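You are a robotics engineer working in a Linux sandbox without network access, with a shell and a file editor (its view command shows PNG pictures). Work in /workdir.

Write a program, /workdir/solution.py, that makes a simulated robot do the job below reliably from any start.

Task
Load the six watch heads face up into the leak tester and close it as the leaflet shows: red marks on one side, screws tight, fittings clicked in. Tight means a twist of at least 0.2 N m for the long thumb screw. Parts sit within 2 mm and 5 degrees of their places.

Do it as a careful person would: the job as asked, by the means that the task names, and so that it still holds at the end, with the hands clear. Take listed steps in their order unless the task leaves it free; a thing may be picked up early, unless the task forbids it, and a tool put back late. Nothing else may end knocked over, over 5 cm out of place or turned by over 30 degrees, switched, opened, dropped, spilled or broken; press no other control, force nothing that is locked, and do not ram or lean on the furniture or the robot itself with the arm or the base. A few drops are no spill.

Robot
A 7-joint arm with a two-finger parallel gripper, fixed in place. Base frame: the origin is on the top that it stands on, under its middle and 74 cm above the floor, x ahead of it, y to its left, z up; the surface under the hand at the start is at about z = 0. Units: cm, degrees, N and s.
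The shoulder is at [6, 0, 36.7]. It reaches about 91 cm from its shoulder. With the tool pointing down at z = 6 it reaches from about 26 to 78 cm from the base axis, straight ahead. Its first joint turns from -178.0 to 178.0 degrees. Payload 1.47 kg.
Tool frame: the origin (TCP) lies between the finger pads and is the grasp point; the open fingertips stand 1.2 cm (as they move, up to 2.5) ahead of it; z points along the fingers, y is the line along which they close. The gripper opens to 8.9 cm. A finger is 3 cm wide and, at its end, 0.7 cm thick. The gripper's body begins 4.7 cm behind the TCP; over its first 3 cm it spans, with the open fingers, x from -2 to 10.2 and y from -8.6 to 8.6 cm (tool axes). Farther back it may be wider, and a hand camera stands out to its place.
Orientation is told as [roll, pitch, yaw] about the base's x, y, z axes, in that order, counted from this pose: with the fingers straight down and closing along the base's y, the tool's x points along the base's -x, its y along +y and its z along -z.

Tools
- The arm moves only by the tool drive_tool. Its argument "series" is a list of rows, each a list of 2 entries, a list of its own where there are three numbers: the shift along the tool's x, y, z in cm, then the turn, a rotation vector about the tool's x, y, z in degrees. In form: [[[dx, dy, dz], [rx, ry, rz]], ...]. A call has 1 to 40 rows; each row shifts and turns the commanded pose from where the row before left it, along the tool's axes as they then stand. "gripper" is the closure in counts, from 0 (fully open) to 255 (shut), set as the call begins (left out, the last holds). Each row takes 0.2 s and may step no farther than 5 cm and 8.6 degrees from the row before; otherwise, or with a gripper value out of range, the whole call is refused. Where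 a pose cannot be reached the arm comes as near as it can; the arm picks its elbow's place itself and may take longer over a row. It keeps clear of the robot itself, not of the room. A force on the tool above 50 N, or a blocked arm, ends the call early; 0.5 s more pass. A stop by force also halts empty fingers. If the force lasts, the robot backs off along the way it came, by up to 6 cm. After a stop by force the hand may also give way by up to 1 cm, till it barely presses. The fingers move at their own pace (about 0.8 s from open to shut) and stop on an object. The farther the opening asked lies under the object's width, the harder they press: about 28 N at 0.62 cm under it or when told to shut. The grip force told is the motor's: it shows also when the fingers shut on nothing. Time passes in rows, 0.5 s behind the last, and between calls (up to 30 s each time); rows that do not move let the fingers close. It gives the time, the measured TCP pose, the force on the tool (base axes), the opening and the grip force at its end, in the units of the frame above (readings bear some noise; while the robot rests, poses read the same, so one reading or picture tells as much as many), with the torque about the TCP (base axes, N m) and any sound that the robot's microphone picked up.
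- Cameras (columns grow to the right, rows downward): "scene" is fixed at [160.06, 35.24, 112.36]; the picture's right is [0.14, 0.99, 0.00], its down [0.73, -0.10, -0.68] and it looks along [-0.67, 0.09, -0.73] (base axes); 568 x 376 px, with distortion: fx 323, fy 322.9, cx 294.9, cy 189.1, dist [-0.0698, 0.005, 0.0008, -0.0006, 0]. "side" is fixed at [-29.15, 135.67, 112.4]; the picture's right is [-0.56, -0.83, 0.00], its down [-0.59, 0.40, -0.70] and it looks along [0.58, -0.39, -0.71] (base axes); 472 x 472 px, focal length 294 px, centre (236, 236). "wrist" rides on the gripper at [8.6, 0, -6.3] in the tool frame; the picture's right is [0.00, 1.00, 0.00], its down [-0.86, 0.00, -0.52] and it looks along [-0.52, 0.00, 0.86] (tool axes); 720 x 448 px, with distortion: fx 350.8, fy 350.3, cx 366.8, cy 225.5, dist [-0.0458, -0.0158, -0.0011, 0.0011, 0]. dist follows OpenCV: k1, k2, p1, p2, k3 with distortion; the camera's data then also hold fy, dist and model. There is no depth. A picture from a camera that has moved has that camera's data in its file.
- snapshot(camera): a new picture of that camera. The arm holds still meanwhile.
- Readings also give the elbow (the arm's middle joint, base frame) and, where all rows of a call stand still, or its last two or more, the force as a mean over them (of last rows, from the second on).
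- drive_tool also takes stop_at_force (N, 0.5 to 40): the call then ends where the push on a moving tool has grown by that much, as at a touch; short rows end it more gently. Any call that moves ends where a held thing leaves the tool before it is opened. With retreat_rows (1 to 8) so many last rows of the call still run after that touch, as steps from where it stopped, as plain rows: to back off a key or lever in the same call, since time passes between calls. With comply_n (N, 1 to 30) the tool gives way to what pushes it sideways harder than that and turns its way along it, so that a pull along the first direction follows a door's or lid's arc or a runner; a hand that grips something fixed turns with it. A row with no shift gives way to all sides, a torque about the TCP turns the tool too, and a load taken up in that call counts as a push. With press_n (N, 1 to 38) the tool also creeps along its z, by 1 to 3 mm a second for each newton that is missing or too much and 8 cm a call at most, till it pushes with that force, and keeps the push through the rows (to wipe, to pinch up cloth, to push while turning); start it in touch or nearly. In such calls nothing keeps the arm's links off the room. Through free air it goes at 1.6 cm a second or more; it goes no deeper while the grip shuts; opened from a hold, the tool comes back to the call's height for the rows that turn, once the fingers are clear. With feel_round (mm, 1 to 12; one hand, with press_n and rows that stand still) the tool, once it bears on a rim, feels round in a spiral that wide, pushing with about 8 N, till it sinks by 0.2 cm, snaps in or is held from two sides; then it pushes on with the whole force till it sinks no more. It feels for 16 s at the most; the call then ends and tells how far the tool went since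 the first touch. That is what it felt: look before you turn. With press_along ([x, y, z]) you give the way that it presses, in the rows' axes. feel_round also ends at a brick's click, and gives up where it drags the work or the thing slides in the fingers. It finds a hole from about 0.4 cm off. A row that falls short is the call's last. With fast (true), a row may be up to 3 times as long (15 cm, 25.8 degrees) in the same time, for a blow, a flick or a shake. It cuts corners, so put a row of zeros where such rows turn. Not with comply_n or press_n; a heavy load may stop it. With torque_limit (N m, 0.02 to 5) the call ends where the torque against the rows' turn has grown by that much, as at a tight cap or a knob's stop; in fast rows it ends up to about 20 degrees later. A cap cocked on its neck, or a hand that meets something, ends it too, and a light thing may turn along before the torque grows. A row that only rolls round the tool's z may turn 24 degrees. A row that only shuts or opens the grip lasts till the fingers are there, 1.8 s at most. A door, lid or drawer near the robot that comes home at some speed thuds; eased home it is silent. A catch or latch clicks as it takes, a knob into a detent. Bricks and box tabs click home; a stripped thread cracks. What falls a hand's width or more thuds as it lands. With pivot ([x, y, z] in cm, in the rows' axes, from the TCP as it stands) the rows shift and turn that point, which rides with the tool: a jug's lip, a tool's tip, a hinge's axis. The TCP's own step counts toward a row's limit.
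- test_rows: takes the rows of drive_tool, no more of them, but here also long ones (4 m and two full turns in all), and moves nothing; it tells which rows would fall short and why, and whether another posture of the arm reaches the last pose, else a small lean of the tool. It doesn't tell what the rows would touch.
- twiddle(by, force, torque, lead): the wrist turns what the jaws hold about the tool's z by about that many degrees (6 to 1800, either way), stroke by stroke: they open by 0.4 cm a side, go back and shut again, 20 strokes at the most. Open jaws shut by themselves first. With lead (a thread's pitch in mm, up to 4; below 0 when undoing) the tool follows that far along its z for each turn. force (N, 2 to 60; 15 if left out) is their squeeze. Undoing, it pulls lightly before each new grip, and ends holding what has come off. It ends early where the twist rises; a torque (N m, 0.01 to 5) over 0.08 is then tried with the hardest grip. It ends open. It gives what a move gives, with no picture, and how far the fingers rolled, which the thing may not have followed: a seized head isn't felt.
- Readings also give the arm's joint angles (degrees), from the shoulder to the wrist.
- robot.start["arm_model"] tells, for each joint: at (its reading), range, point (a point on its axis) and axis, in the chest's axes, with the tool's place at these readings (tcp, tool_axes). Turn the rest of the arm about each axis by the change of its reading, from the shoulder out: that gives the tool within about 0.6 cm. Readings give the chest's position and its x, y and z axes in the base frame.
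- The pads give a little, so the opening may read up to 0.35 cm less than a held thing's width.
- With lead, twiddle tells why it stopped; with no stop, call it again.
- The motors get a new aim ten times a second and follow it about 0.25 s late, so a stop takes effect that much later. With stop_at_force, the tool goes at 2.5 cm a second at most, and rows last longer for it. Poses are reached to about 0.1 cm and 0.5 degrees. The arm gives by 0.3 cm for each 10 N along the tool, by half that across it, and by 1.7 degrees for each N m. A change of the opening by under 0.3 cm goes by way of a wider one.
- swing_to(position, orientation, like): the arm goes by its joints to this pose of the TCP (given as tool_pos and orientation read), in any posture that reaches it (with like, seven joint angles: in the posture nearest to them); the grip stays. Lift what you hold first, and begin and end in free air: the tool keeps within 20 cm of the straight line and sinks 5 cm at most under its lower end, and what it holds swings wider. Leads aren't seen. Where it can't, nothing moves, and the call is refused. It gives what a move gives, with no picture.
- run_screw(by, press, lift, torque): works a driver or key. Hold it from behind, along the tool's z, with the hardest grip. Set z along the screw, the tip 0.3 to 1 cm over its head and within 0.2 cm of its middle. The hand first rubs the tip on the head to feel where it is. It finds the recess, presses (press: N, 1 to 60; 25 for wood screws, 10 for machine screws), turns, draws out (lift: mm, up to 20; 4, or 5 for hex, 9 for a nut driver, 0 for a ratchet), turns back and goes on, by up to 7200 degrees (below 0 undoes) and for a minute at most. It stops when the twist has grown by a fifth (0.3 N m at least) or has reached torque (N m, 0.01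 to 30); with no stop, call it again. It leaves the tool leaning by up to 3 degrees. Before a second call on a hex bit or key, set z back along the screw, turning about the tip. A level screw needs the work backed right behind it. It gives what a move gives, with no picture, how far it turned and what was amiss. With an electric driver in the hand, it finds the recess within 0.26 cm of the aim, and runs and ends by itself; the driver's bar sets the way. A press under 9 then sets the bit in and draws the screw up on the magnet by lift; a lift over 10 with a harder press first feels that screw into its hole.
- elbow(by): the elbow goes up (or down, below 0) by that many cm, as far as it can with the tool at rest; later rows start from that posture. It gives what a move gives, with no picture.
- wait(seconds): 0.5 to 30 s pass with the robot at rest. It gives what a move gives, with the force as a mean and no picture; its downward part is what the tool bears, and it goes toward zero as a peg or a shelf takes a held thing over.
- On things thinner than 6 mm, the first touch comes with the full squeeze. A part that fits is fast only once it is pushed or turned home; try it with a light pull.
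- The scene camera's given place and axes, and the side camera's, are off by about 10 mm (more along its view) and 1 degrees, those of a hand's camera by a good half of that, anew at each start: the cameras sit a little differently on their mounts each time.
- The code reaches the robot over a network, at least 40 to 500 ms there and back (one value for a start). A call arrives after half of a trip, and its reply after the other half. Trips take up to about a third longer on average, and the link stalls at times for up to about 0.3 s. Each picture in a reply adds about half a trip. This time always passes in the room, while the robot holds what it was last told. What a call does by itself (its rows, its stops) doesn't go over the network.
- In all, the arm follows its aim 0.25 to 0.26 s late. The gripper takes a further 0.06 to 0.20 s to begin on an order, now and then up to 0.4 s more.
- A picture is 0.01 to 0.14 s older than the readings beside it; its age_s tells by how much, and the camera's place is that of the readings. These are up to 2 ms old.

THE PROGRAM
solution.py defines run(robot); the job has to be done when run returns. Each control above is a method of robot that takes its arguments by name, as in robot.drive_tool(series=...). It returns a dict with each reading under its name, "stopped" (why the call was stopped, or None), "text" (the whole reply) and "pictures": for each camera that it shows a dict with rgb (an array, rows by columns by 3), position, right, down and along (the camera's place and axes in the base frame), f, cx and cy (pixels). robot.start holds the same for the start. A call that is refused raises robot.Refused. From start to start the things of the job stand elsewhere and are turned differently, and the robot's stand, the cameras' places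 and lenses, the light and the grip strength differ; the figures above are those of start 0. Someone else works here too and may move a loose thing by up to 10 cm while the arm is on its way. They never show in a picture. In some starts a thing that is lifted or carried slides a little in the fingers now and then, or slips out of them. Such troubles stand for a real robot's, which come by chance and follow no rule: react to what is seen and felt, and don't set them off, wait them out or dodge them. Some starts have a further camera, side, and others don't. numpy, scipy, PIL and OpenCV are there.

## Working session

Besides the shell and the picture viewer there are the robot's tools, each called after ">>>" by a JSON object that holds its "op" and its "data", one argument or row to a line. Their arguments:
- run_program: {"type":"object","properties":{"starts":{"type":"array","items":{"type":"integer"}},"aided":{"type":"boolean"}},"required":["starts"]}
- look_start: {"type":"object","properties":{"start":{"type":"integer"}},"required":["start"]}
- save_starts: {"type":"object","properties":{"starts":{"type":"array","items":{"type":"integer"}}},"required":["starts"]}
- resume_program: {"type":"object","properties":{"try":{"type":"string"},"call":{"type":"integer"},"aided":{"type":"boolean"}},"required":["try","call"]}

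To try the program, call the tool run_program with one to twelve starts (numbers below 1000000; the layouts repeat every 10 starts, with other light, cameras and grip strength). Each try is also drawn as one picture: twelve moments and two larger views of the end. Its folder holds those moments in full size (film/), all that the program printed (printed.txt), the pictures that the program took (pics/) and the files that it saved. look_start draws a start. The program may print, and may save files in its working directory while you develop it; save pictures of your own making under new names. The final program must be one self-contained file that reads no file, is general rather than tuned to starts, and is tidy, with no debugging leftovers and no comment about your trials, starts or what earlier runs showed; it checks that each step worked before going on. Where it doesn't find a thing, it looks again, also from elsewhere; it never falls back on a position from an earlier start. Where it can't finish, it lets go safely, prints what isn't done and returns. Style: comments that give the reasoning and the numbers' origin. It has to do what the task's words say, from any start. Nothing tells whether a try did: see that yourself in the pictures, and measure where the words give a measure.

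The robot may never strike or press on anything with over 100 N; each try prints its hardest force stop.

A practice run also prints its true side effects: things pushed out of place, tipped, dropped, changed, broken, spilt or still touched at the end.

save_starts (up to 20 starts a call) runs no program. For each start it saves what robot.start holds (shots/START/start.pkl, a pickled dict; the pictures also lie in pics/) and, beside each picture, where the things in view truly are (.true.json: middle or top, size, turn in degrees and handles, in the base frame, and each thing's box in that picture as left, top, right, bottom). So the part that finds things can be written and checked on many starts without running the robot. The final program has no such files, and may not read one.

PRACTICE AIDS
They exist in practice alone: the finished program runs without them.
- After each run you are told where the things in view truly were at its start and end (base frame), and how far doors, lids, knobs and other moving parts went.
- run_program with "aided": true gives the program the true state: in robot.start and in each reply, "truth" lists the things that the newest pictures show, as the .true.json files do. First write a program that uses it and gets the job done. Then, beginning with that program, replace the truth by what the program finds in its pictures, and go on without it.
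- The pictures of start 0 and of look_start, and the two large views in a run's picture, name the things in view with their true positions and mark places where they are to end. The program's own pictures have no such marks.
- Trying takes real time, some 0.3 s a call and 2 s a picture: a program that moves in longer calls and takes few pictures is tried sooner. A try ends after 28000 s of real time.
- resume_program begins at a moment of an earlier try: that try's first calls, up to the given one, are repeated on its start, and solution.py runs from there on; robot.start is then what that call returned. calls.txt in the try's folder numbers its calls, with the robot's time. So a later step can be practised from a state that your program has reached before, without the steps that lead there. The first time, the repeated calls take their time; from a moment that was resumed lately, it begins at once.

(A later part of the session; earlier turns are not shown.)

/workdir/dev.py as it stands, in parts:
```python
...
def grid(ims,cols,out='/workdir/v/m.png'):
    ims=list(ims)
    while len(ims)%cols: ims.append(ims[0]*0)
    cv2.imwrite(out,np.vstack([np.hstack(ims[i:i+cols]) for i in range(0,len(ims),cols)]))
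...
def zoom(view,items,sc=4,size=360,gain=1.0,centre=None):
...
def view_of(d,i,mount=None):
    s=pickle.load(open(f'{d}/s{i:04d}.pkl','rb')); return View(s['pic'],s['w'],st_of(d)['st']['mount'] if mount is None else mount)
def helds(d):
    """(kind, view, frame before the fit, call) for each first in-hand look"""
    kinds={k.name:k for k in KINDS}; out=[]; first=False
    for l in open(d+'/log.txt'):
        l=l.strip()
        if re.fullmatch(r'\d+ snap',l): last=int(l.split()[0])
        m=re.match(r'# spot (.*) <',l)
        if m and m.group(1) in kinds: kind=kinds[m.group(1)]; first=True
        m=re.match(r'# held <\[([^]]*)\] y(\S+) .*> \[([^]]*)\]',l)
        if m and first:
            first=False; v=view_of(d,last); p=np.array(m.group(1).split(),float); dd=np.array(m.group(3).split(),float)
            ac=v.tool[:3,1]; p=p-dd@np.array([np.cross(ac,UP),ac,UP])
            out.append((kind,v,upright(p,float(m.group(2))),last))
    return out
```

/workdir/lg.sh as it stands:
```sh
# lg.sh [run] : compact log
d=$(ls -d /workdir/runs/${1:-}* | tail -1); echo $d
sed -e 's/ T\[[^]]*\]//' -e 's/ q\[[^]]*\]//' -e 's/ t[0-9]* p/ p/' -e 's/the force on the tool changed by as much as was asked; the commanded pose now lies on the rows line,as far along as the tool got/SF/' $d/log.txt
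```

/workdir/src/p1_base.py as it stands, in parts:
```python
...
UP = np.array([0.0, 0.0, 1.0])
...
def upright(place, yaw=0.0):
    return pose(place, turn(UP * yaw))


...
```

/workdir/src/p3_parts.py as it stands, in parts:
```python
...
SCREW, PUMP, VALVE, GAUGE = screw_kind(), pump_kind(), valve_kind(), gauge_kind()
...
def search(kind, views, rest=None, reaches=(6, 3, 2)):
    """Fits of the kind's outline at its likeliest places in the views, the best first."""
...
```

View /workdir/v/m.png

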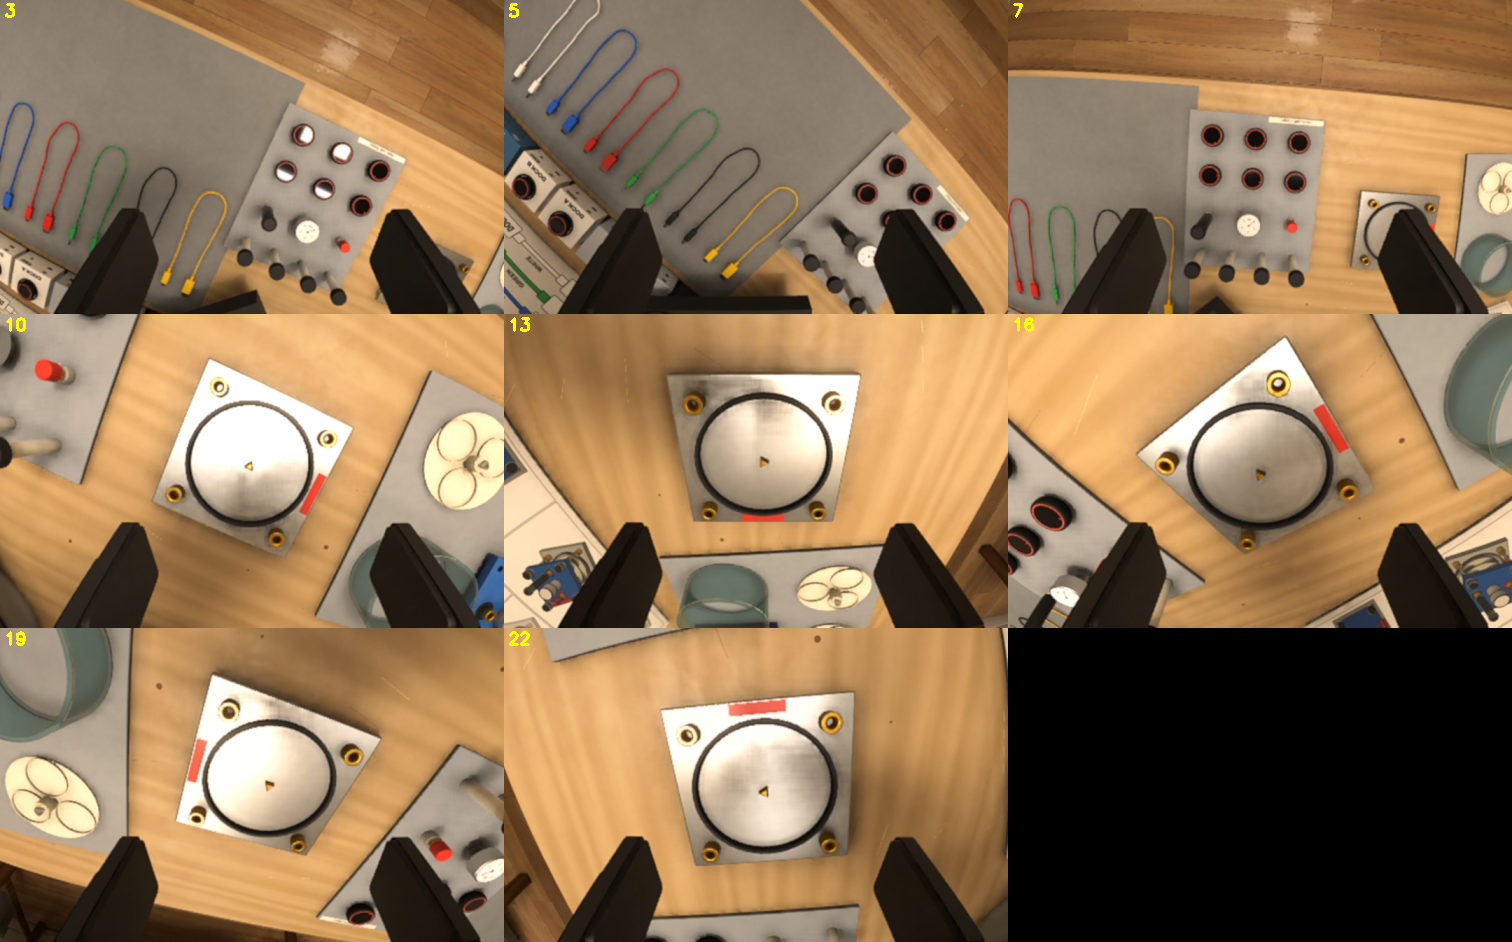

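```bash
cd /workdir && grep -n -B8 -A10 'blocked' runs/018_start24/log.txt | cut -c1-260; grep -n 'mount' runs/018_start24/log.txt | cut -c1-600; grep -h 'OOR' runs/01[68]*/log.txt | grep -v elbow | cut -c1-250
```

```text
244-158 elbow {by: 20} t261 p[20.02,6.96,10.15] o[0.1,-14.9,-149.5] F[0.2,-0.5,0.3] T[0.0,0.02,0.01] w8.88 q[5,-17,29,178,16,33,-13] OOR: row 1
245-159 snap
246-# spot watch head <[20.41  7.2   1.05] y-0.0 l0.0 m1.00 n143> [-0.  0.  0.]
247-160 drive {n1,g123} t263 p[20.02,6.96,10.14] o[0.2,-14.9,-149.9] F[0.3,0.3,0.5] T[0.0,-0.05,0.02] w4.61 q[5,-17,29,178,16,33,-13] 
248-161 drive {n1} t264 p[20.06,6.9,6.68] o[0.2,-15.0,-149.8] F[-0.1,0.1,-0.2] T[-0.02,0.01,0.01] w4.61 q[-5,-1,32,177,0,19,-2] 
249-162 drive {n7,sf6} t266 p[19.94,6.79,4.13] o[0.1,-14.9,-149.9] F[0.4,-0.1,-1.0] T[0.0,0.01,-0.01] w4.61 q[1,11,15,174,-34,12,20] 
250-163 drive {n1,g255} t267 p[19.95,6.79,4.14] o[0.2,-14.9,-149.8] F[-0.3,0.4,0.8] T[0.01,-0.04,0.02] w3.88 q[1,11,15,174,-34,12,20] 
251-164 drive {n2} t268 p[19.99,6.9,5.64] o[0.2,-14.9,-149.9] F[0.3,1.1,-1.0] T[0.02,-0.05,0.04] w3.88 q[-7,4,29,176,-15,16,7] 
252:165 drive {n14} t270 p[20.05,6.95,5.77] o[0.2,-14.9,-149.8] F[-0.9,-0.1,-0.9] T[0.02,0.06,0.0] w3.88 q[-11,3,34,177,-15,16,7] stops so far: 1 | stopped in row 2: the arm was blocked (arm near the robots body); the commanded pose is now the measured one
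253-# UNTWIST [-11.4, 3.3, 33.6, 176.6, -14.6, 16.0, 6.8]
254-166 drive {n8} t272 p[20.09,6.93,35.97] o[0.0,-14.9,-149.7] F[0.3,0.3,-0.9] T[-0.03,0.01,-0.03] w3.88 q[8,-55,13,150,6,98,-16] stops so far: 1
255-167 swing {} t274 p[47.99,-7.41,36.03] o[0.1,-14.7,160.0] F[0.7,0.9,0.0] T[-0.01,0.01,0.0] w3.88 q[-14,3,2,107,2,85,8] stops so far: 1
256-168 drive {n10} t277 p[47.9,-7.25,8.16] o[0.1,-14.8,160.0] F[-0.7,-0.3,0.6] T[0.0,0.0,-0.01] w3.88 q[-12,28,2,124,2,43,7] stops so far: 1
257-169 snap
258-#T sealed watch head [48.4, -7.5, 5.5] yaw -118.0 tilt 0 z [5.0, 6.1]
259-# held <[48.49 -7.5   5.07] y-50.2 l0.0 m0.98 n127> [-0.    0.01  0.  ] [-0. -0.  0.]
260-# holder tester base <[51.   -9.01  0.  ] y-179.9 l0.0 m0.95 n81> [ 0.03 -0.02  0.  ]
261-170 drive {n3} t278 p[47.94,-7.4,7.01] o[0.1,-14.9,160.0] F[0.6,-0.3,-0.7] T[0.02,-0.05,0.02] w3.88 q[-12,29,2,123,2,42,7] stops so far: 1
262-171 drive {n1} t279 p[47.92,-7.27,7.1] o[0.1,-14.8,160.0] F[-0.5,0.5,-0.4] T[0.04,-0.01,0.01] w3.88 q[-12,29,2,124,2,42,7] stops so far: 1
30:# mount [-0.12  0.51 -0.08] [-0.43 -0.08 -0.06] base [51. -9.  0.] 179.94 [(' rack', [72.7, 0.8]), (' rack', [87.1, 0.6]), (' head', [20.0, 0.2]), (' head', [34.9, -0.8]), (' head', [27.4, -0.3]), (' head', [27.9, 6.7]), (' head', [20.4, 7.2]), (' head', [35.4, 6.2]), (' tube', [71.6, -13.8]), ('lid', [87.1, -14.0]), ('screw', [34.9, -15.5]), ('screw', [29.3, -15.1]), ('screw', [23.7, -14.8]), ('screw', [18.1, -14.4]), (' pump', [19.4, -7.5]), ('valve', [34.4, -8.4]), ('gauge', [26.9, -7.9])]
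180 drive {n9} t318 p[59.85,-6.73,12.77] o[-0.1,-7.4,170.7] F[-0.1,-1.3,-1.5] T[-0.01,-0.02,-0.03] w8.9 q[-1,83,-46,24,-135,-88,171] OOR: row 5 (row 5: the arm is stretched; short by 3.5 cm and 4.0 degrees)
182 drive {n5} t320 p[59.81,-6.63,20.94] o[-0.3,-6.4,171.3] F[-0.3,0.0,0.5] T[-0.02,0.01,-0.02] w8.9 q[0,76,-49,25,-134,-94,170] OOR: row 3 (row 3: joint 6 at its end (1 is at the shoulder); short by 0.8 cm and 1.0 degrees)
```

```bash
cd /workdir && grep -l SLIP runs/*/log.txt; for f in $(grep -l SLIP runs/*/log.txt); do echo "== $f"; grep -B4 -A1 SLIP $f | sed -e 's/ T\[[^]]*\]//' -e 's/ q\[[^]]*\]//' -e 's/array(//g' | cut -c1-260; done; grep -h LOST runs/*/printed.txt | sort | uniq -c
```

```text
runs/016_start5/log.txt
runs/018_start20/log.txt
== runs/016_start5/log.txt
211 drive {n7,sf6} t345 p[31.54,-62.29,4.81] o[-0.3,-0.1,113.0] F[-0.7,-0.3,-0.7] w4.41 
212 drive {n1,g255} t346 p[31.39,-62.36,4.86] o[-0.1,-0.1,112.9] F[-2.5,-0.7,0.5] w3.16 
213 drive {n2} t347 p[31.48,-62.17,6.24] o[-0.3,-0.2,113.0] F[-1.3,1.0,-3.7] w3.16 
214 drive {n15} t350 p[37.01,-46.34,12.44] o[-0.3,0.1,112.3] F[2.0,1.8,0.4] w0.01 stopped in row 8: the held thing left the tool; the commanded pose is now the measured one
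# SLIP lid [[ 36.78, -45.13,   0.  ]), [ 32.76, -58.79,   0.  ])]
215 drive {n1,g128} t351 p[36.85,-46.65,12.46] o[-0.1,0.3,112.0] F[0.2,0.4,0.4] w4.44 
== runs/018_start20/log.txt
246 drive {n7,sf6} t405 p[85.9,-11.23,5.22] o[-0.1,30.0,167.8] F[-0.4,0.2,-0.6] w4.39 
247 drive {n1,g255} t407 p[85.88,-11.31,5.23] o[-0.1,30.0,167.8] F[0.2,-2.7,0.5] w3.12 
248 drive {n2} t409 p[85.83,-11.16,6.79] o[-0.1,29.9,167.8] F[-0.4,-0.1,-2.9] w3.12 
249 drive {n13} t411 p[68.89,-10.55,12.62] o[0.1,30.1,168.8] F[-1.1,-0.5,-0.9] w0.01 stopped in row 8: the held thing left the tool; the commanded pose is now the measured one
# SLIP lid [[ 70.48, -10.84,   0.  ]), [ 86.14, -11.48,   0.  ])]
250 drive {n1,g128} t413 p[69.01,-10.45,12.57] o[0.0,30.2,168.9] F[0.6,-1.1,0.6] w4.37 
      1 LOST hand pump 345
      1 LOST lid 214
      1 LOST lid 249 slip
      1 LOST pressure gauge 345 
      1 LOST pressure gauge 412
      1 LOST watch head 127 
      1 LOST watch head 129 
      1 LOST watch head 157 
      1 LOST watch head 48
      1 LOST watch head 51
      1 LOST watch head 67
      2 LOST watch head 83 
      1 LOST watch rack 30
```

```bash
cd /workdir && grep -l 'left the tool' runs/*/log.txt runs/*/printed.txt runs/*/calls.txt 2>/dev/null; for f in $(grep -l 'left the tool' runs/*/log.txt); do echo "== $f"; grep -B3 -A14 'left the tool' $f | grep -E 'left the|#T|closer|g255|spot' | sed -e 's/ T\[[^]]*\]//' -e 's/ q\[[^]]*\]//' -e 's/array(//g' | cut -c1-200; done; ls runs
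```

```text
runs/013_start5/log.txt
runs/013_start7/log.txt
runs/016_start5/log.txt
runs/018_start20/log.txt
== runs/013_start5/log.txt
28 drive {n1,g255} t67 p[45.09,-47.04,3.91] o[-0.2,-0.1,139.8] F[-0.9,0.8,3.6] w1.54 
30 drive {n9} t70 p[36.64,-27.16,7.27] o[0.0,0.0,137.5] F[-0.4,-0.1,0.1] w0.01 stopped in row 8: the held thing left the tool; the commanded pose is now the measured one
== runs/013_start7/log.txt
92 drive {n1,g255} t154 p[75.98,-9.8,3.69] o[0.0,0.0,-179.9] F[0.4,0.3,1.4] w1.59 
94 drive {n13} t156 p[75.45,-8.57,8.61] o[0.1,0.4,-179.5] F[0.8,2.9,0.2] w0.0 stopped in row 3: the held thing left the tool; the commanded pose is now the measured one
== runs/016_start5/log.txt
212 drive {n1,g255} t346 p[31.39,-62.36,4.86] o[-0.1,-0.1,112.9] F[-2.5,-0.7,0.5] w3.16 
214 drive {n15} t350 p[37.01,-46.34,12.44] o[-0.3,0.1,112.3] F[2.0,1.8,0.4] w0.01 stopped in row 8: the held thing left the tool; the commanded pose is now the measured one
#T blue chamber lid [31.4, -61.1, 2.2] yaw 98.0 tilt 0 z [0.6, 3.8]
== runs/018_start20/log.txt
247 drive {n1,g255} t407 p[85.88,-11.31,5.23] o[-0.1,30.0,167.8] F[0.2,-2.7,0.5] w3.12 
249 drive {n13} t411 p[68.89,-10.55,12.62] o[0.1,30.1,168.8] F[-1.1,-0.5,-0.9] w0.01 stopped in row 8: the held thing left the tool; the commanded pose is now the measured one
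#T blue chamber lid [85.9, -11.1, 2.2] yaw -180.0 tilt 0 z [0.6, 3.8]
002_start0
003_start0
004_start0
005_start2
006_start18
007_start18
008_start2
009_start2
010_start2
011_start2
012_start2
013_start0
013_start3
013_start4
013_start5
013_start6
013_start7
014_start0
015_start2
016_start0
016_start3
016_start5
016_start7
016_start8
016_start9
017_start3
018_start20
018_start21
018_start22
018_start23
018_start24
018_start25
018_start26
018_start27
```

```bash
cd /workdir && cat > st1.py <<'E'
import re,glob,sys,numpy as np,collections
np.set_printoptions(suppress=True,precision=2,linewidth=160)
R=collections.defaultdict(list); N=collections.defaultdict(list)
for d in sorted(sum([glob.glob('runs/%s*'%a) for a in sys.argv[1:]],[])):
    L=open(d+'/log.txt').read().split('# === STEP ')
    for blk in L[1:]:
        head=blk.split('\n')[0]; k=int(head.split()[0])
        sp=re.findall(r'# spot (.*?) <\[([^]]*)\] y(\S+) l(\S+) m(\S+) n(\d+)>',blk)
        b=[s for s in sp if s[0]=='tester base']; o=[s for s in sp if s[0]!='tester base']
        N[k].append(blk.count('# held'))
        if b and o:
            b=b[-1]; o=o[-1]; B=np.array(b[1].split(),float); P=np.array(o[1].split(),float); y=np.radians(float(b[2]))
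            rel=np.array([[np.cos(y),np.sin(y)],[-np.sin(y),np.cos(y)]])@(P-B)[:2]
            R[(k,o[0])].append((*rel,(float(o[2])-float(b[2])+60)%120-60,float(o[4])))
for (k,n),v in sorted(R.items()):
    v=np.array(v); r=np.hypot(v[:,0],v[:,1])
    print(k,n,'mean',v[:,:2].mean(0),'dev',np.hypot(*(v[:,:2]-np.median(v[:,:2],0)).T),'yaw' if n in('watch rack','lid') else '',v[:,2].round(1) if n in('watch rack','lid') else '','looks',N[k])
E
python3 st1.py 016 018
```

```text
2 watch rack mean [0.02 0.  ] dev [0.04 0.06 0.01 0.04 0.07 0.04 0.05 0.05 0.02 0.04 0.04 0.05 0.04] yaw [ 0.3  0.1  0.   0.6 -0.1  0.1 -0.2  0.1  0.2  0.3  0.   0.  -0.2] looks [1, 1, 1, 1, 1, 1, 1, 1, 4, 1, 1, 1, 1]
3 watch head mean [0.01 2.85] dev [0.06 0.04 0.04 0.   0.08 0.08 0.07 0.05 0.14 0.06 0.07 0.11 0.11]   looks [2, 1, 1, 1, 1, 1, 1, 1, 1, 1, 1, 1, 1]
4 watch head mean [-2.44 -1.44] dev [0.04 0.09 0.03 0.1  0.12 0.06 0.12 0.09 0.09 0.08 0.01 0.06 0.1 ]   looks [1, 1, 1, 1, 1, 1, 1, 1, 1, 1, 1, 1, 1]
5 watch head mean [ 2.48 -1.45] dev [0.04 0.04 0.06 0.1  0.13 0.1  0.11 0.07 0.11 0.03 0.09 0.11]   looks [1, 1, 1, 1, 15, 1, 1, 1, 1, 1, 1, 1, 1]
6 watch rack mean [ 0.03 -0.02] dev [0.03 0.03 0.07 0.07 0.11 0.04 0.02 0.08 0.05 0.09 0.03 0.06] yaw [ 0.2  0.2  0.5  0.3  0.  -0.2 -0.4 -0.1  0.2  0.2  0.2  0.2] looks [1, 1, 1, 1, 2, 2, 1, 4, 1, 1, 1, 1]
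7 watch head mean [-0.03  2.93] dev [0.02 0.09 0.23 0.3  0.14 0.1  0.24 0.25 0.02 0.14 0.29 0.17]   looks [1, 1, 1, 1, 1, 2, 1, 1, 1, 1, 1, 1]
8 watch head mean [-2.45 -1.43] dev [0.06 0.   0.08 0.13 0.19 0.08 0.18 0.08 0.08 0.07 0.02]   looks [1, 1, 1, 2, 1, 1, 1, 15, 1, 1, 1, 1]
9 watch head mean [ 2.51 -1.44] dev [0.04 0.09 0.12 0.09 0.1  0.09 0.03 0.03 0.08 0.   0.07]   looks [1, 1, 1, 1, 1, 1, 1, 6, 1, 1, 1]
10 chamber tube mean [-0.04 -0.03] dev [0.08 0.03 0.06 0.06 0.04 0.15 0.02 0.04 0.03 0.06]   looks [1, 0, 1, 1, 1, 1, 1, 2, 1, 1, 1]
11 lid mean [-0.01 -0.01] dev [0.03 0.13 0.09 0.14 0.1  0.03 0.08 0.05 0.07 0.12] yaw [ 0.3 -0.4  0.1  0.1  0.4  0.2  0.2  0.1  0.2  0.5] looks [1, 1, 1, 1, 1, 1, 1, 1, 1, 1]
12 lid mean [ 0.   -0.02] dev [0.07 0.13 0.05 0.14 0.08 0.09 0.09 0.09 0.1  0.1 ] yaw [ 0.5  0.2  0.3 -0.3  0.1  0.   0.4  0.1  0.3  0.3] looks [1, 1, 1, 1, 1, 1, 1, 1, 1, 1]
13 lid mean [-0.03 -0.03] dev [0.06 0.07 0.12 0.02 0.05 0.03 0.06 0.08 0.05 0.09] yaw [-0.8 -0.1 -0.3 -0.3 -0.5  1.4  0.1 -1.3  0.  -1. ] looks [1, 1, 1, 1, 1, 1, 1, 1, 1, 1]
14 lid mean [-0.04 -0.01] dev [0.05 0.04 0.03 0.03 0.07 0.07 0.13 0.05 0.18 0.1 ] yaw [-0.2  0.3  0.1 -0.2  0.2 -0.2  0.  -0.1  1.3  0.7] looks [1, 1, 2, 1, 1, 1, 1, 1, 1, 1]
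15 lid mean [-0.02  0.01] dev [0.13 0.08 0.11 0.01 0.   0.06 0.1  0.08 0.05 0.14] yaw [-0.1  0.3  0.9 -0.8 -0.1 -0.4  0.1 -0.1  0.1 -0.3] looks [1, 1, 1, 1, 2, 1, 2, 1, 1, 1]
16 hand pump mean [4.03 0.01] dev [0.14 0.06 0.16 0.04 0.11 0.11 0.09 0.04 0.12 0.13]   looks [1, 1, 2, 5, 1, 1, 1, 1, 1, 2]
17 bleed valve mean [-4.11 -0.04] dev [0.07 0.05 0.09 0.11 0.06 0.21 0.04 0.06 0.05 0.11]   looks [1, 1, 1, 1, 1, 1, 1, 1, 1, 1]
18 pressure gauge mean [0.01 0.03] dev [0.06 0.14 0.07 0.16 0.13 0.13 0.16 0.02 0.03 0.12]   looks [1, 1, 1, 1, 1, 1, 1, 1, 1, 1]
```

```bash
cd /workdir && for d in runs/018*; do python3 - $d <<'E'
import sys
L=open(sys.argv[1]+'/log.txt').read().split('# === STEP ')
for b in L[1:]:
    if b.count('# held')>2: print(sys.argv[1],b.split('\n')[0],b.count('# held'))
E
done; sh lg.sh 018_start23 | sed -n '/STEP 9/,/STEP 10/p' | cut -c1-170 | head -70
```

```text
runs/018_start22 2 stack watch rack call 28 4
runs/018_start22 6 stack watch rack call 133 4
runs/018_start22 8 stack watch head call 184 15
runs/018_start23 9 stack watch head call 151 6
# === STEP 9 stack watch head call 151
152 drive {n14} p[19.6,5.14,9.88] o[0.4,-20.0,-159.9] F[0.1,0.1,-0.4] w8.88 
153 snap
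# spot watch head <[20.06  5.25  1.05] y-0.0 l0.0 m1.00 n143> [ 0.06 -0.02  0.  ]
154 drive {n1,g123} p[19.62,5.14,9.87] o[0.4,-20.0,-159.9] F[0.1,0.2,0.5] w4.58 
155 drive {n1} p[19.61,5.05,6.53] o[0.1,-15.0,-159.7] F[-0.4,0.2,0.0] w4.58 
156 drive {n7,sf6} p[19.77,4.94,4.07] o[0.1,-14.8,-159.7] F[-0.3,-0.6,-0.2] w4.58 
157 drive {n1,g255} p[19.75,4.92,4.08] o[0.1,-14.8,-159.7] F[0.3,0.2,1.1] w3.88 
158 drive {n2} p[19.75,4.88,5.59] o[0.1,-14.8,-159.6] F[0.2,-0.3,-0.7] w3.88 
159 drive {n14} p[48.44,-7.48,8.12] o[0.0,-14.4,160.5] F[-0.4,0.6,0.1] w3.88 
160 snap
#T sealed watch head [48.8, -7.6, 5.6] yaw -103.0 tilt 0 z [5.0, 6.1]
# held <[48.91 -7.57  5.13] y-39.9 l0.3 m0.98 n128> [-0.04 -0.    0.02] [-0. -0.  0.]
# holder tester base <[51.   -8.94  0.  ] y-179.8 l0.0 m0.95 n95> [-0.  0.  0.]
161 drive {n3} p[48.36,-7.48,7.19] o[0.0,-14.1,160.6] F[-2.2,1.9,6.8] w3.88 
162 drive {n1} p[48.03,-7.4,6.98] o[0.0,-14.5,160.5] F[-0.6,0.6,0.2] w3.88 
163 drive {n1} p[48.09,-7.31,6.97] o[0.0,-14.4,160.5] F[-1.2,0.0,0.8] w3.88 
# sink [0.01 0.04 0.67]
164 drive {n11,sf4} p[47.95,-7.24,6.57] o[0.0,-14.5,160.5] F[-0.7,0.3,0.4] w3.88 stopped in row 8: SF
# sink [-0.14  0.11  0.27]
165 drive {n7,sf4} p[47.97,-7.25,6.56] o[0.0,-14.4,160.5] F[-0.7,0.4,-0.1] w3.88 stopped in row 3: SF
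# sink [-0.11  0.1   0.26]
166 snap
#T round watch rack [50.8, -8.9, 4.3] yaw 180.0 tilt 7 z [2.3, 6.2]
#T sealed watch head [50.8, -11.7, 4.0] yaw -157.0 tilt 7 z [3.1, 4.8]
#T sealed watch head [48.4, -7.4, 4.0] yaw -103.0 tilt 22 z [2.7, 5.3]
#T sealed watch head [53.3, -7.5, 4.1] yaw 38.0 tilt 7 z [3.3, 5.0]
# held <[48.31 -7.32  2.92] y-39.8 l0.0 m0.27 n136> [ 0.13  0.   -0.65] [-0. -0.  0.]
167 drive {n1} p[47.96,-7.37,6.99] o[0.0,-14.5,160.5] F[-0.1,0.9,0.1] w3.88 
168 drive {n1} p[48.02,-7.54,6.98] o[0.0,-14.4,160.5] F[-0.7,0.4,0.2] w3.88 
169 drive {n1} p[48.12,-7.32,6.87] o[0.0,-14.5,160.5] F[-0.7,0.8,0.3] w3.88 
# sink [0.03 0.03 0.57]
170 drive {n10,sf4} p[48.12,-7.27,6.59] o[0.0,-14.4,160.5] F[-0.1,-0.8,0.4] w3.88 stopped in row 6: SF
# sink [0.04 0.08 0.29]
171 drive {n7,sf4} p[48.12,-7.27,6.58] o[0.0,-14.4,160.5] F[0.5,0.0,-0.1] w3.88 stopped in row 3: SF
# sink [0.04 0.08 0.28]
172 snap
# held <[48.57 -7.38  3.53] y-39.9 l0.0 m0.25 n128> [-0.01  0.01 -0.06] [ 0. -0.  0.]
173 drive {n1} p[48.14,-7.29,6.94] o[0.0,-14.4,160.5] F[0.8,-0.2,0.2] w3.88 
174 drive {n1} p[48.18,-7.42,6.93] o[0.0,-14.5,160.5] F[0.5,-0.7,-0.3] w3.88 
175 drive {n1} p[48.23,-7.31,6.94] o[0.0,-14.4,160.5] F[0.4,-0.7,-0.6] w3.88 
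# sink [0.15 0.04 0.64]
176 drive {n11,sf4} p[48.27,-7.2,6.6] o[0.0,-14.5,160.5] F[-0.1,-0.1,0.3] w3.88 stopped in row 5: SF
# sink [0.18 0.15 0.3 ]
177 drive {n7,sf4} p[48.22,-7.27,6.59] o[-0.1,-14.5,160.6] F[-0.4,0.4,0.4] w3.88 stopped in row 4: SF
# sink [0.13 0.08 0.29]
178 snap
#T sealed watch head [48.6, -7.4, 4.0] yaw -103.0 tilt 22 z [2.7, 5.3]
# held <[48.67 -7.43  3.3 ] y-39.8 l0.0 m0.25 n130> [-0.01  0.03 -0.29] [-0.  0.  0.]
179 drive {n1} p[48.26,-7.43,6.9] o[0.0,-14.5,160.5] F[-1.3,-0.5,0.9] w3.88 
180 drive {n1} p[48.1,-7.25,6.99] o[0.0,-14.5,160.5] F[-0.1,-0.8,0.9] w3.88 
# sink [0.01 0.1  0.69]
181 drive {n11,sf4} p[48.1,-7.27,6.57] o[0.0,-14.5,160.5] F[0.1,-0.2,0.3] w3.88 stopped in row 6: SF
# sink [0.01 0.08 0.27]
182 drive {n7,sf4} p[48.16,-7.2,6.57] o[0.0,-14.5,160.5] F[-0.8,-0.6,1.3] w3.88 stopped in row 5: SF
# sink [0.07 0.15 0.27]
183 snap
#T sealed watch head [48.5, -7.3, 4.0] yaw -103.0 tilt 21 z [2.7, 5.3]
# held <[48.57 -7.28  3.23] y-39.8 l0.0 m0.24 n133> [ 0.06  0.   -0.33] [ 0. -0.  0.]
184 drive {n1} p[48.13,-7.19,6.99] o[0.0,-14.4,160.5] F[0.2,0.2,0.6] w3.88 
185 drive {n1} p[47.95,-7.34,6.93] o[0.0,-14.5,160.5] F[0.0,0.5,-0.5] w3.88 
# sink [-0.14  0.01  0.63]
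186 drive {n11,sf4} p[47.91,-7.29,6.51] o[0.0,-14.5,160.5] F[0.4,-0.5,-0.4] w3.88 stopped in row 7: SF
# sink [-0.18  0.06  0.21]
187 drive {n7,sf4} p[47.93,-7.3,6.5] o[0.0,-14.4,160.5] F[-0.1,0.5,0.3] w3.88 stopped in row 4: SF
# sink [-0.15  0.05  0.2 ]
188 snap
#T sealed watch head [48.3, -7.4, 3.9] yaw -103.0 tilt 20 z [2.7, 5.2]
# held <[48.39 -7.41  2.97] y-39.9 l0.0 m0.24 n133> [-0.02  0.01 -0.53] [-0. -0.  0.]
189 drive {n1} p[47.96,-7.35,6.99] o[0.0,-14.4,160.5] F[-0.5,-0.2,0.2] w3.88 
```

```bash
cd /workdir && python3 - <<'E'
import re,glob,collections
R=collections.defaultdict(list)
for d in sorted(glob.glob('runs/018*')):
    L=open(d+'/log.txt').read().split('# === STEP ')
    for b in L[1:]:
        m=re.search(r'# holder .*? <.*? m(\S+) n(\d+)> \[([^]]*)\]',b)
        if m: R[b.split(' call')[0]].append(f"{m.group(1)}/{m.group(2)}/{max(abs(float(x)) for x in m.group(3).split()):.2f}")
for k,v in R.items(): print(k,*v)
R=collections.defaultdict(list)
for d in sorted(glob.glob('runs/018*')):
    L=open(d+'/log.txt').read().split('# === STEP ')
    for b in L[1:]:
        m=re.search(r'# held <.*? m(\S+) n(\d+)>',b)
        s=re.findall(r'# spot .*? m(\S+) n(\d+)>',b)
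        if m: R[b.split(' call')[0]].append(f"{m.group(1)}|{min(x[0] for x in s)}")
for k,v in R.items(): print(k,*v)
E
```

```text
2 stack watch rack 1.00/180/0.02 0.92/158/0.03 0.99/168/0.01 1.00/176/0.00 1.00/173/0.01 0.97/209/0.03 0.99/183/0.01
3 stack watch head 0.89/234/0.02 0.97/224/0.01 0.98/214/0.03 0.90/226/0.02 0.89/228/0.03 0.96/225/0.01 0.89/233/0.01
4 stack watch head 0.89/192/0.03 0.97/203/0.03 0.99/192/0.01 0.91/193/0.01 0.90/195/0.04 0.93/198/0.03 0.89/192/0.02
5 stack watch head 0.98/237/0.02 0.87/208/0.03 0.87/201/0.06 0.97/204/0.02 0.96/200/0.05 0.95/213/0.02 0.97/205/0.05
6 stack watch rack 0.94/159/0.03 0.97/148/0.02 0.99/145/0.04 0.99/138/0.02 0.96/135/0.03 0.98/187/0.03 0.98/168/0.03
7 stack watch head 0.97/194/0.00 0.98/219/0.03 1.00/202/0.00 0.93/193/0.04 0.93/193/0.03 1.00/176/0.03 0.91/201/0.01
8 stack watch head 0.76/176/0.01 0.94/146/0.03 1.00/161/0.02 0.77/165/0.04 0.89/180/0.04 0.98/181/0.04 0.72/164/0.05
9 stack watch head 0.98/105/0.02 0.93/111/0.04 0.95/95/0.00 0.95/81/0.03 0.99/160/0.01 0.98/88/0.01
10 stack chamber tube 0.99/153/0.06 0.90/115/0.04 0.95/126/0.00 0.97/143/0.04 0.98/148/0.01 0.97/159/0.00
11 stack lid 0.00/0/0.00 0.00/0/0.00 0.00/0/0.00 0.00/0/0.00 0.00/0/0.00 0.00/0/0.00
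12 drop_screw  0.88/242/0.03 0.89/228/0.05 0.92/212/0.05 0.88/208/0.03 1.00/165/0.02 0.97/212/0.04
13 drop_screw  1.00/144/0.02 1.00/158/0.02 1.00/138/0.03 1.00/144/0.04 0.88/137/0.01 1.00/145/0.03
14 drop_screw  0.99/137/0.02 0.63/78/0.23 0.99/120/0.02 0.98/116/0.02 0.99/185/0.02 1.00/119/0.03
15 drop_screw  0.87/104/0.05 1.00/169/0.07 0.98/123/0.05 0.84/120/0.02 0.95/170/0.04 0.94/119/0.02
16 click_in hand pump 1.00/125/0.01 0.74/143/0.01 0.99/114/0.02 1.00/105/0.04 1.00/159/0.04 0.99/112/0.02
17 click_in bleed valve 0.99/109/0.02 1.00/107/0.07 1.00/109/0.01 0.96/112/0.02 0.98/109/0.03 1.00/115/0.03
18 click_in pressure gauge 0.80/111/0.03 0.98/51/0.07 0.79/113/0.01 0.78/109/0.01 0.78/108/0.01 0.82/114/0.01
2 stack watch rack 0.91|0.89 0.90|0.92 0.94|0.94 0.88|0.91 0.89|0.88 0.89|0.86 0.87|0.90
3 stack watch head 1.00|0.94 0.99|0.98 0.98|0.98 1.00|0.93 0.98|0.95 0.99|0.95 0.98|0.92
4 stack watch head 0.91|0.94 0.91|0.95 0.94|0.98 0.96|0.93 0.93|0.95 0.92|0.97 0.90|0.92
5 stack watch head 1.00|0.90 0.94|0.91 0.95|0.95 0.99|0.93 0.99|0.96 0.98|0.94 1.00|0.93
6 stack watch rack 0.69|0.70 0.90|0.92 0.87|0.95 0.90|0.71 0.84|0.82 0.87|0.89 0.87|0.81
7 stack watch head 0.96|0.88 1.00|0.72 0.99|0.63 0.93|0.86 0.96|0.88 1.00|0.68 0.99|0.87
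8 stack watch head 0.90|0.95 0.97|0.94 0.98|1.00 0.91|0.93 0.98|0.97 0.97|0.98 0.84|0.90
9 stack watch head 0.97|0.98 0.99|0.92 0.98|0.92 0.98|0.99 0.99|0.98 0.96|0.99
10 stack chamber tube 0.76|0.64 0.73|0.73 0.71|0.77 0.81|0.73 0.71|0.66 0.75|0.62
11 stack lid 0.99|0.00 0.80|0.00 1.00|0.00 0.99|0.00 0.89|0.00 1.00|0.00
12 drop_screw  0.98|0.00 0.98|0.91 0.91|0.00 0.91|0.00 0.93|0.00 1.00|0.00
13 drop_screw  1.00|0.75 0.96|0.98 0.99|0.94 1.00|0.88 0.98|0.00 1.00|0.85
14 drop_screw  0.99|0.00 1.00|0.00 0.95|0.00 0.91|0.00 0.93|0.98 0.96|0.00
15 drop_screw  0.99|0.00 0.95|0.00 1.00|0.00 1.00|0.00 0.90|0.94 1.00|0.00
16 click_in hand pump 0.81|0.00 0.86|0.79 0.83|0.00 0.99|0.00 0.86|0.00 0.84|0.00
17 click_in bleed valve 1.00|0.82 1.00|0.00 1.00|0.85 1.00|0.84 1.00|0.93 0.90|0.91
18 click_in pressure gauge 0.72|0.00 0.69|0.00 0.79|0.00 0.77|0.00 0.86|0.00 0.77|0.00
```

```bash
cd /workdir && for d in runs/016* runs/018*; do grep -h '# spot' $d/log.txt | awk -v d=$d '{ if (match($0,/ m0\.[0-6][0-9] n[0-9]+/)) { s=substr($0,RSTART,RLENGTH); if (s !~ / n0$/) print d, $0 } }' | grep -v 'tester base' | cut -c6-140; done; grep -h 'closer' runs/01[68]*/log.txt | cut -c1-150
```

```text
016_start0 # spot chamber tube <[51.14 -8.88  1.2 ] y0.1 l0.0 m0.69 n150> [0.09 0.11 0.  ]
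016_start3 # spot watch rack <[72.23  4.17  0.6 ] y56.9 l0.0 m0.05 n201> [-0.01  0.19  0.  ]
016_start5 # spot watch head <[ 33.19 -26.15   3.3 ] y-30.0 l0.0 m0.64 n132> [ 0.09 -0.11  0.  ]
016_start5 # spot chamber tube <[ 36.02 -26.05   1.2 ] y40.0 l0.0 m0.69 n158> [ 0.02 -0.04  0.  ]
016_start5 # spot hand pump <[36.45  5.32  0.8 ] y-0.0 l0.0 m0.21 n84> [ 0.01 -0.13  0.  ]
016_start5 # spot pressure gauge <[36.79 -2.27  0.8 ] y-0.0 l0.0 m0.21 n90> [ 0.02 -0.21  0.  ]
016_start5 # spot pressure gauge <[ 35.84 -26.08   7.9 ] y-120.2 l0.0 m0.66 n90> [-0.14 -0.03  0.  ]
016_start7 # spot watch head <[41.9   5.19  3.3 ] y-25.1 l0.0 m0.68 n124> [0.12 0.1  0.  ]
016_start7 # spot chamber tube <[43.86  7.14  1.2 ] y35.0 l0.0 m0.68 n155> [0.05 0.03 0.  ]
016_start7 # spot pressure gauge <[43.73  7.16  7.9 ] y-64.7 l0.0 m0.69 n90> [-0.06  0.05  0.  ]
016_start9 # spot chamber tube <[ 71.03 -15.18   0.6 ] y-0.0 l0.0 m0.66 n226> [-0.01 -0.03  0.  ]
016_start9 # spot chamber tube <[51.1  -9.06  1.2 ] y9.9 l0.0 m0.64 n151> [0.04 0.01 0.  ]
016_start9 # spot hand pump <[46.98 -9.    7.45] y19.0 l0.0 m0.65 n82> [-0.07 -0.04  0.  ]
018_start20 # spot chamber tube <[51.11 -8.94  1.2 ] y0.2 l0.0 m0.64 n152> [0.02 0.02 0.  ]
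018_start21 # spot bleed valve <[ 30.01 -35.92   7.46] y20.1 l0.0 m0.67 n54> [0.03 0.14 0.01]
018_start21 # spot bleed valve <[ 30.01 -35.92   7.45] y20.1 l0.0 m0.69 n55> [-0.  0.  0.]
018_start22 # spot watch head <[ 34.07 -33.23   3.3 ] y-40.0 l0.0 m0.63 n132> [ 0.01 -0.08  0.  ]
018_start24 # spot pressure gauge <[26.91 -7.95  0.8 ] y-0.0 l0.0 m0.46 n90> [-0.02 -0.01  0.  ]
018_start24 # spot pressure gauge <[26.91 -7.95  0.8 ] y-0.0 l0.0 m0.46 n90> [-0.02 -0.01  0.  ]
018_start25 # spot watch head <[ 33.28 -26.01   3.3 ] y-29.9 l0.0 m0.68 n127> [ 0.1  -0.06  0.  ]
018_start25 # spot chamber tube <[ 36.05 -25.99   1.2 ] y40.0 l0.0 m0.66 n152> [ 0.02 -0.03  0.  ]
018_start25 # spot pressure gauge <[ 35.97 -25.99   8.06] y-70.1 l0.0 m0.68 n90> [-0.04  0.02  0.16]
018_start25 # spot pressure gauge <[ 35.93 -25.89   7.9 ] y-70.1 l0.0 m0.62 n90> [-0.04  0.1   0.  ]
018_start26 # spot chamber tube <[ 69.91 -13.63   0.6 ] y-0.0 l0.0 m0.67 n232> [-0.01  0.    0.  ]
018_start26 # spot chamber tube <[50.97 -8.94  1.2 ] y10.1 l0.0 m0.62 n161> [0.02 0.04 0.  ]
018_start26 # spot hand pump <[19.79 -9.6   0.8 ] y-0.0 l0.0 m0.68 n92> [-0.12 -0.08  0.  ]
# closer <[33.25 -2.8   0.79] y0.2 l6.4 m1.00 n284>
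# closer <[70.03  1.93  0.62] y59.2 l0.1 m0.95 n412>
# closer <[47.15 -6.8   0.7 ] y0.0 l0.2 m0.99 n284>
# closer <[ 31.34 -61.11   0.61] y97.7 l0.0 m0.99 n539>
# closer <[36.33  5.02  0.84] y-0.0 l0.3 m0.99 n147>
# closer <[ 33.73 -34.85   0.92] y-0.0 l0.9 m0.27 n64>
# closer <[36.62 -2.4   0.83] y-0.2 l2.8 m0.81 n180>
# closer <[35.49 -3.36  0.86] y-0.1 l7.0 m0.97 n282>
# closer <[31.1   1.27  0.58] y0.0 l0.3 m0.98 n285> <[31.1   1.27  0.58] y0.0 l0.0 m0.98 n285>
# closer <[ 51.15 -11.92   3.07] y0.0 l6.9 m0.97 n259> <[ 51.15 -12.01   3.06] y0.0 l0.0 m0.96 n247>
# closer <[ 85.95 -11.1    0.61] y-179.5 l0.1 m0.96 n582> <[ 85.95 -11.1    0.61] y-179.5 l0.0 m0.96 n582>
# closer <[ 54.68 -45.97   0.64] y0.0 l0.7 m0.97 n283> <[ 54.69 -45.96   0.64] y0.0 l0.0 m0.97 n284>
# closer <[24.36  1.27  0.6 ] y0.0 l0.2 m0.99 n285> <[24.37  1.26  0.6 ] y0.0 l0.0 m0.99 n286>
# closer <[26.71 -8.03  0.86] y0.0 l4.3 m0.86 n180> <[26.94 -8.01  0.93] y0.0 l0.0 m0.76 n180>
# closer <[32.27 -3.97  0.63] y-0.0 l0.4 m1.00 n284> <[32.27 -3.97  0.63] y-0.0 l0.0 m1.00 n284>
```

```bash
cd /workdir && cat > t13.py <<'E'
from dev import *
ims=[]
for d in sorted(glob.glob('runs/018_start2[013456]')):
    last=None;k=0
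    for l in open(d+'/log.txt'):
        l=l.strip()
        if re.fullmatch(r'\d+ snap',l): last=int(l.split()[0])
        m=re.match(r'# spot pressure gauge <\[([^]]*)\] y(\S+) l\S+ m(\S+)',l)
        if m and k!=last:
            k=last; p=np.array(m.group(1).split(),float); v=view_of(d,last); fr=upright(p)
            im=zoom(v,[(GAUGE.outline,fr)],sc=2.2,size=300,centre=p+UP*3.1)
            cv2.putText(im,f'{d[-2:]} {last} {m.group(3)}',(4,16),0,.55,(0,255,255),2); ims.append(im)
grid(ims,5)
E
python3 t13.py
```

```text
(no output)
```

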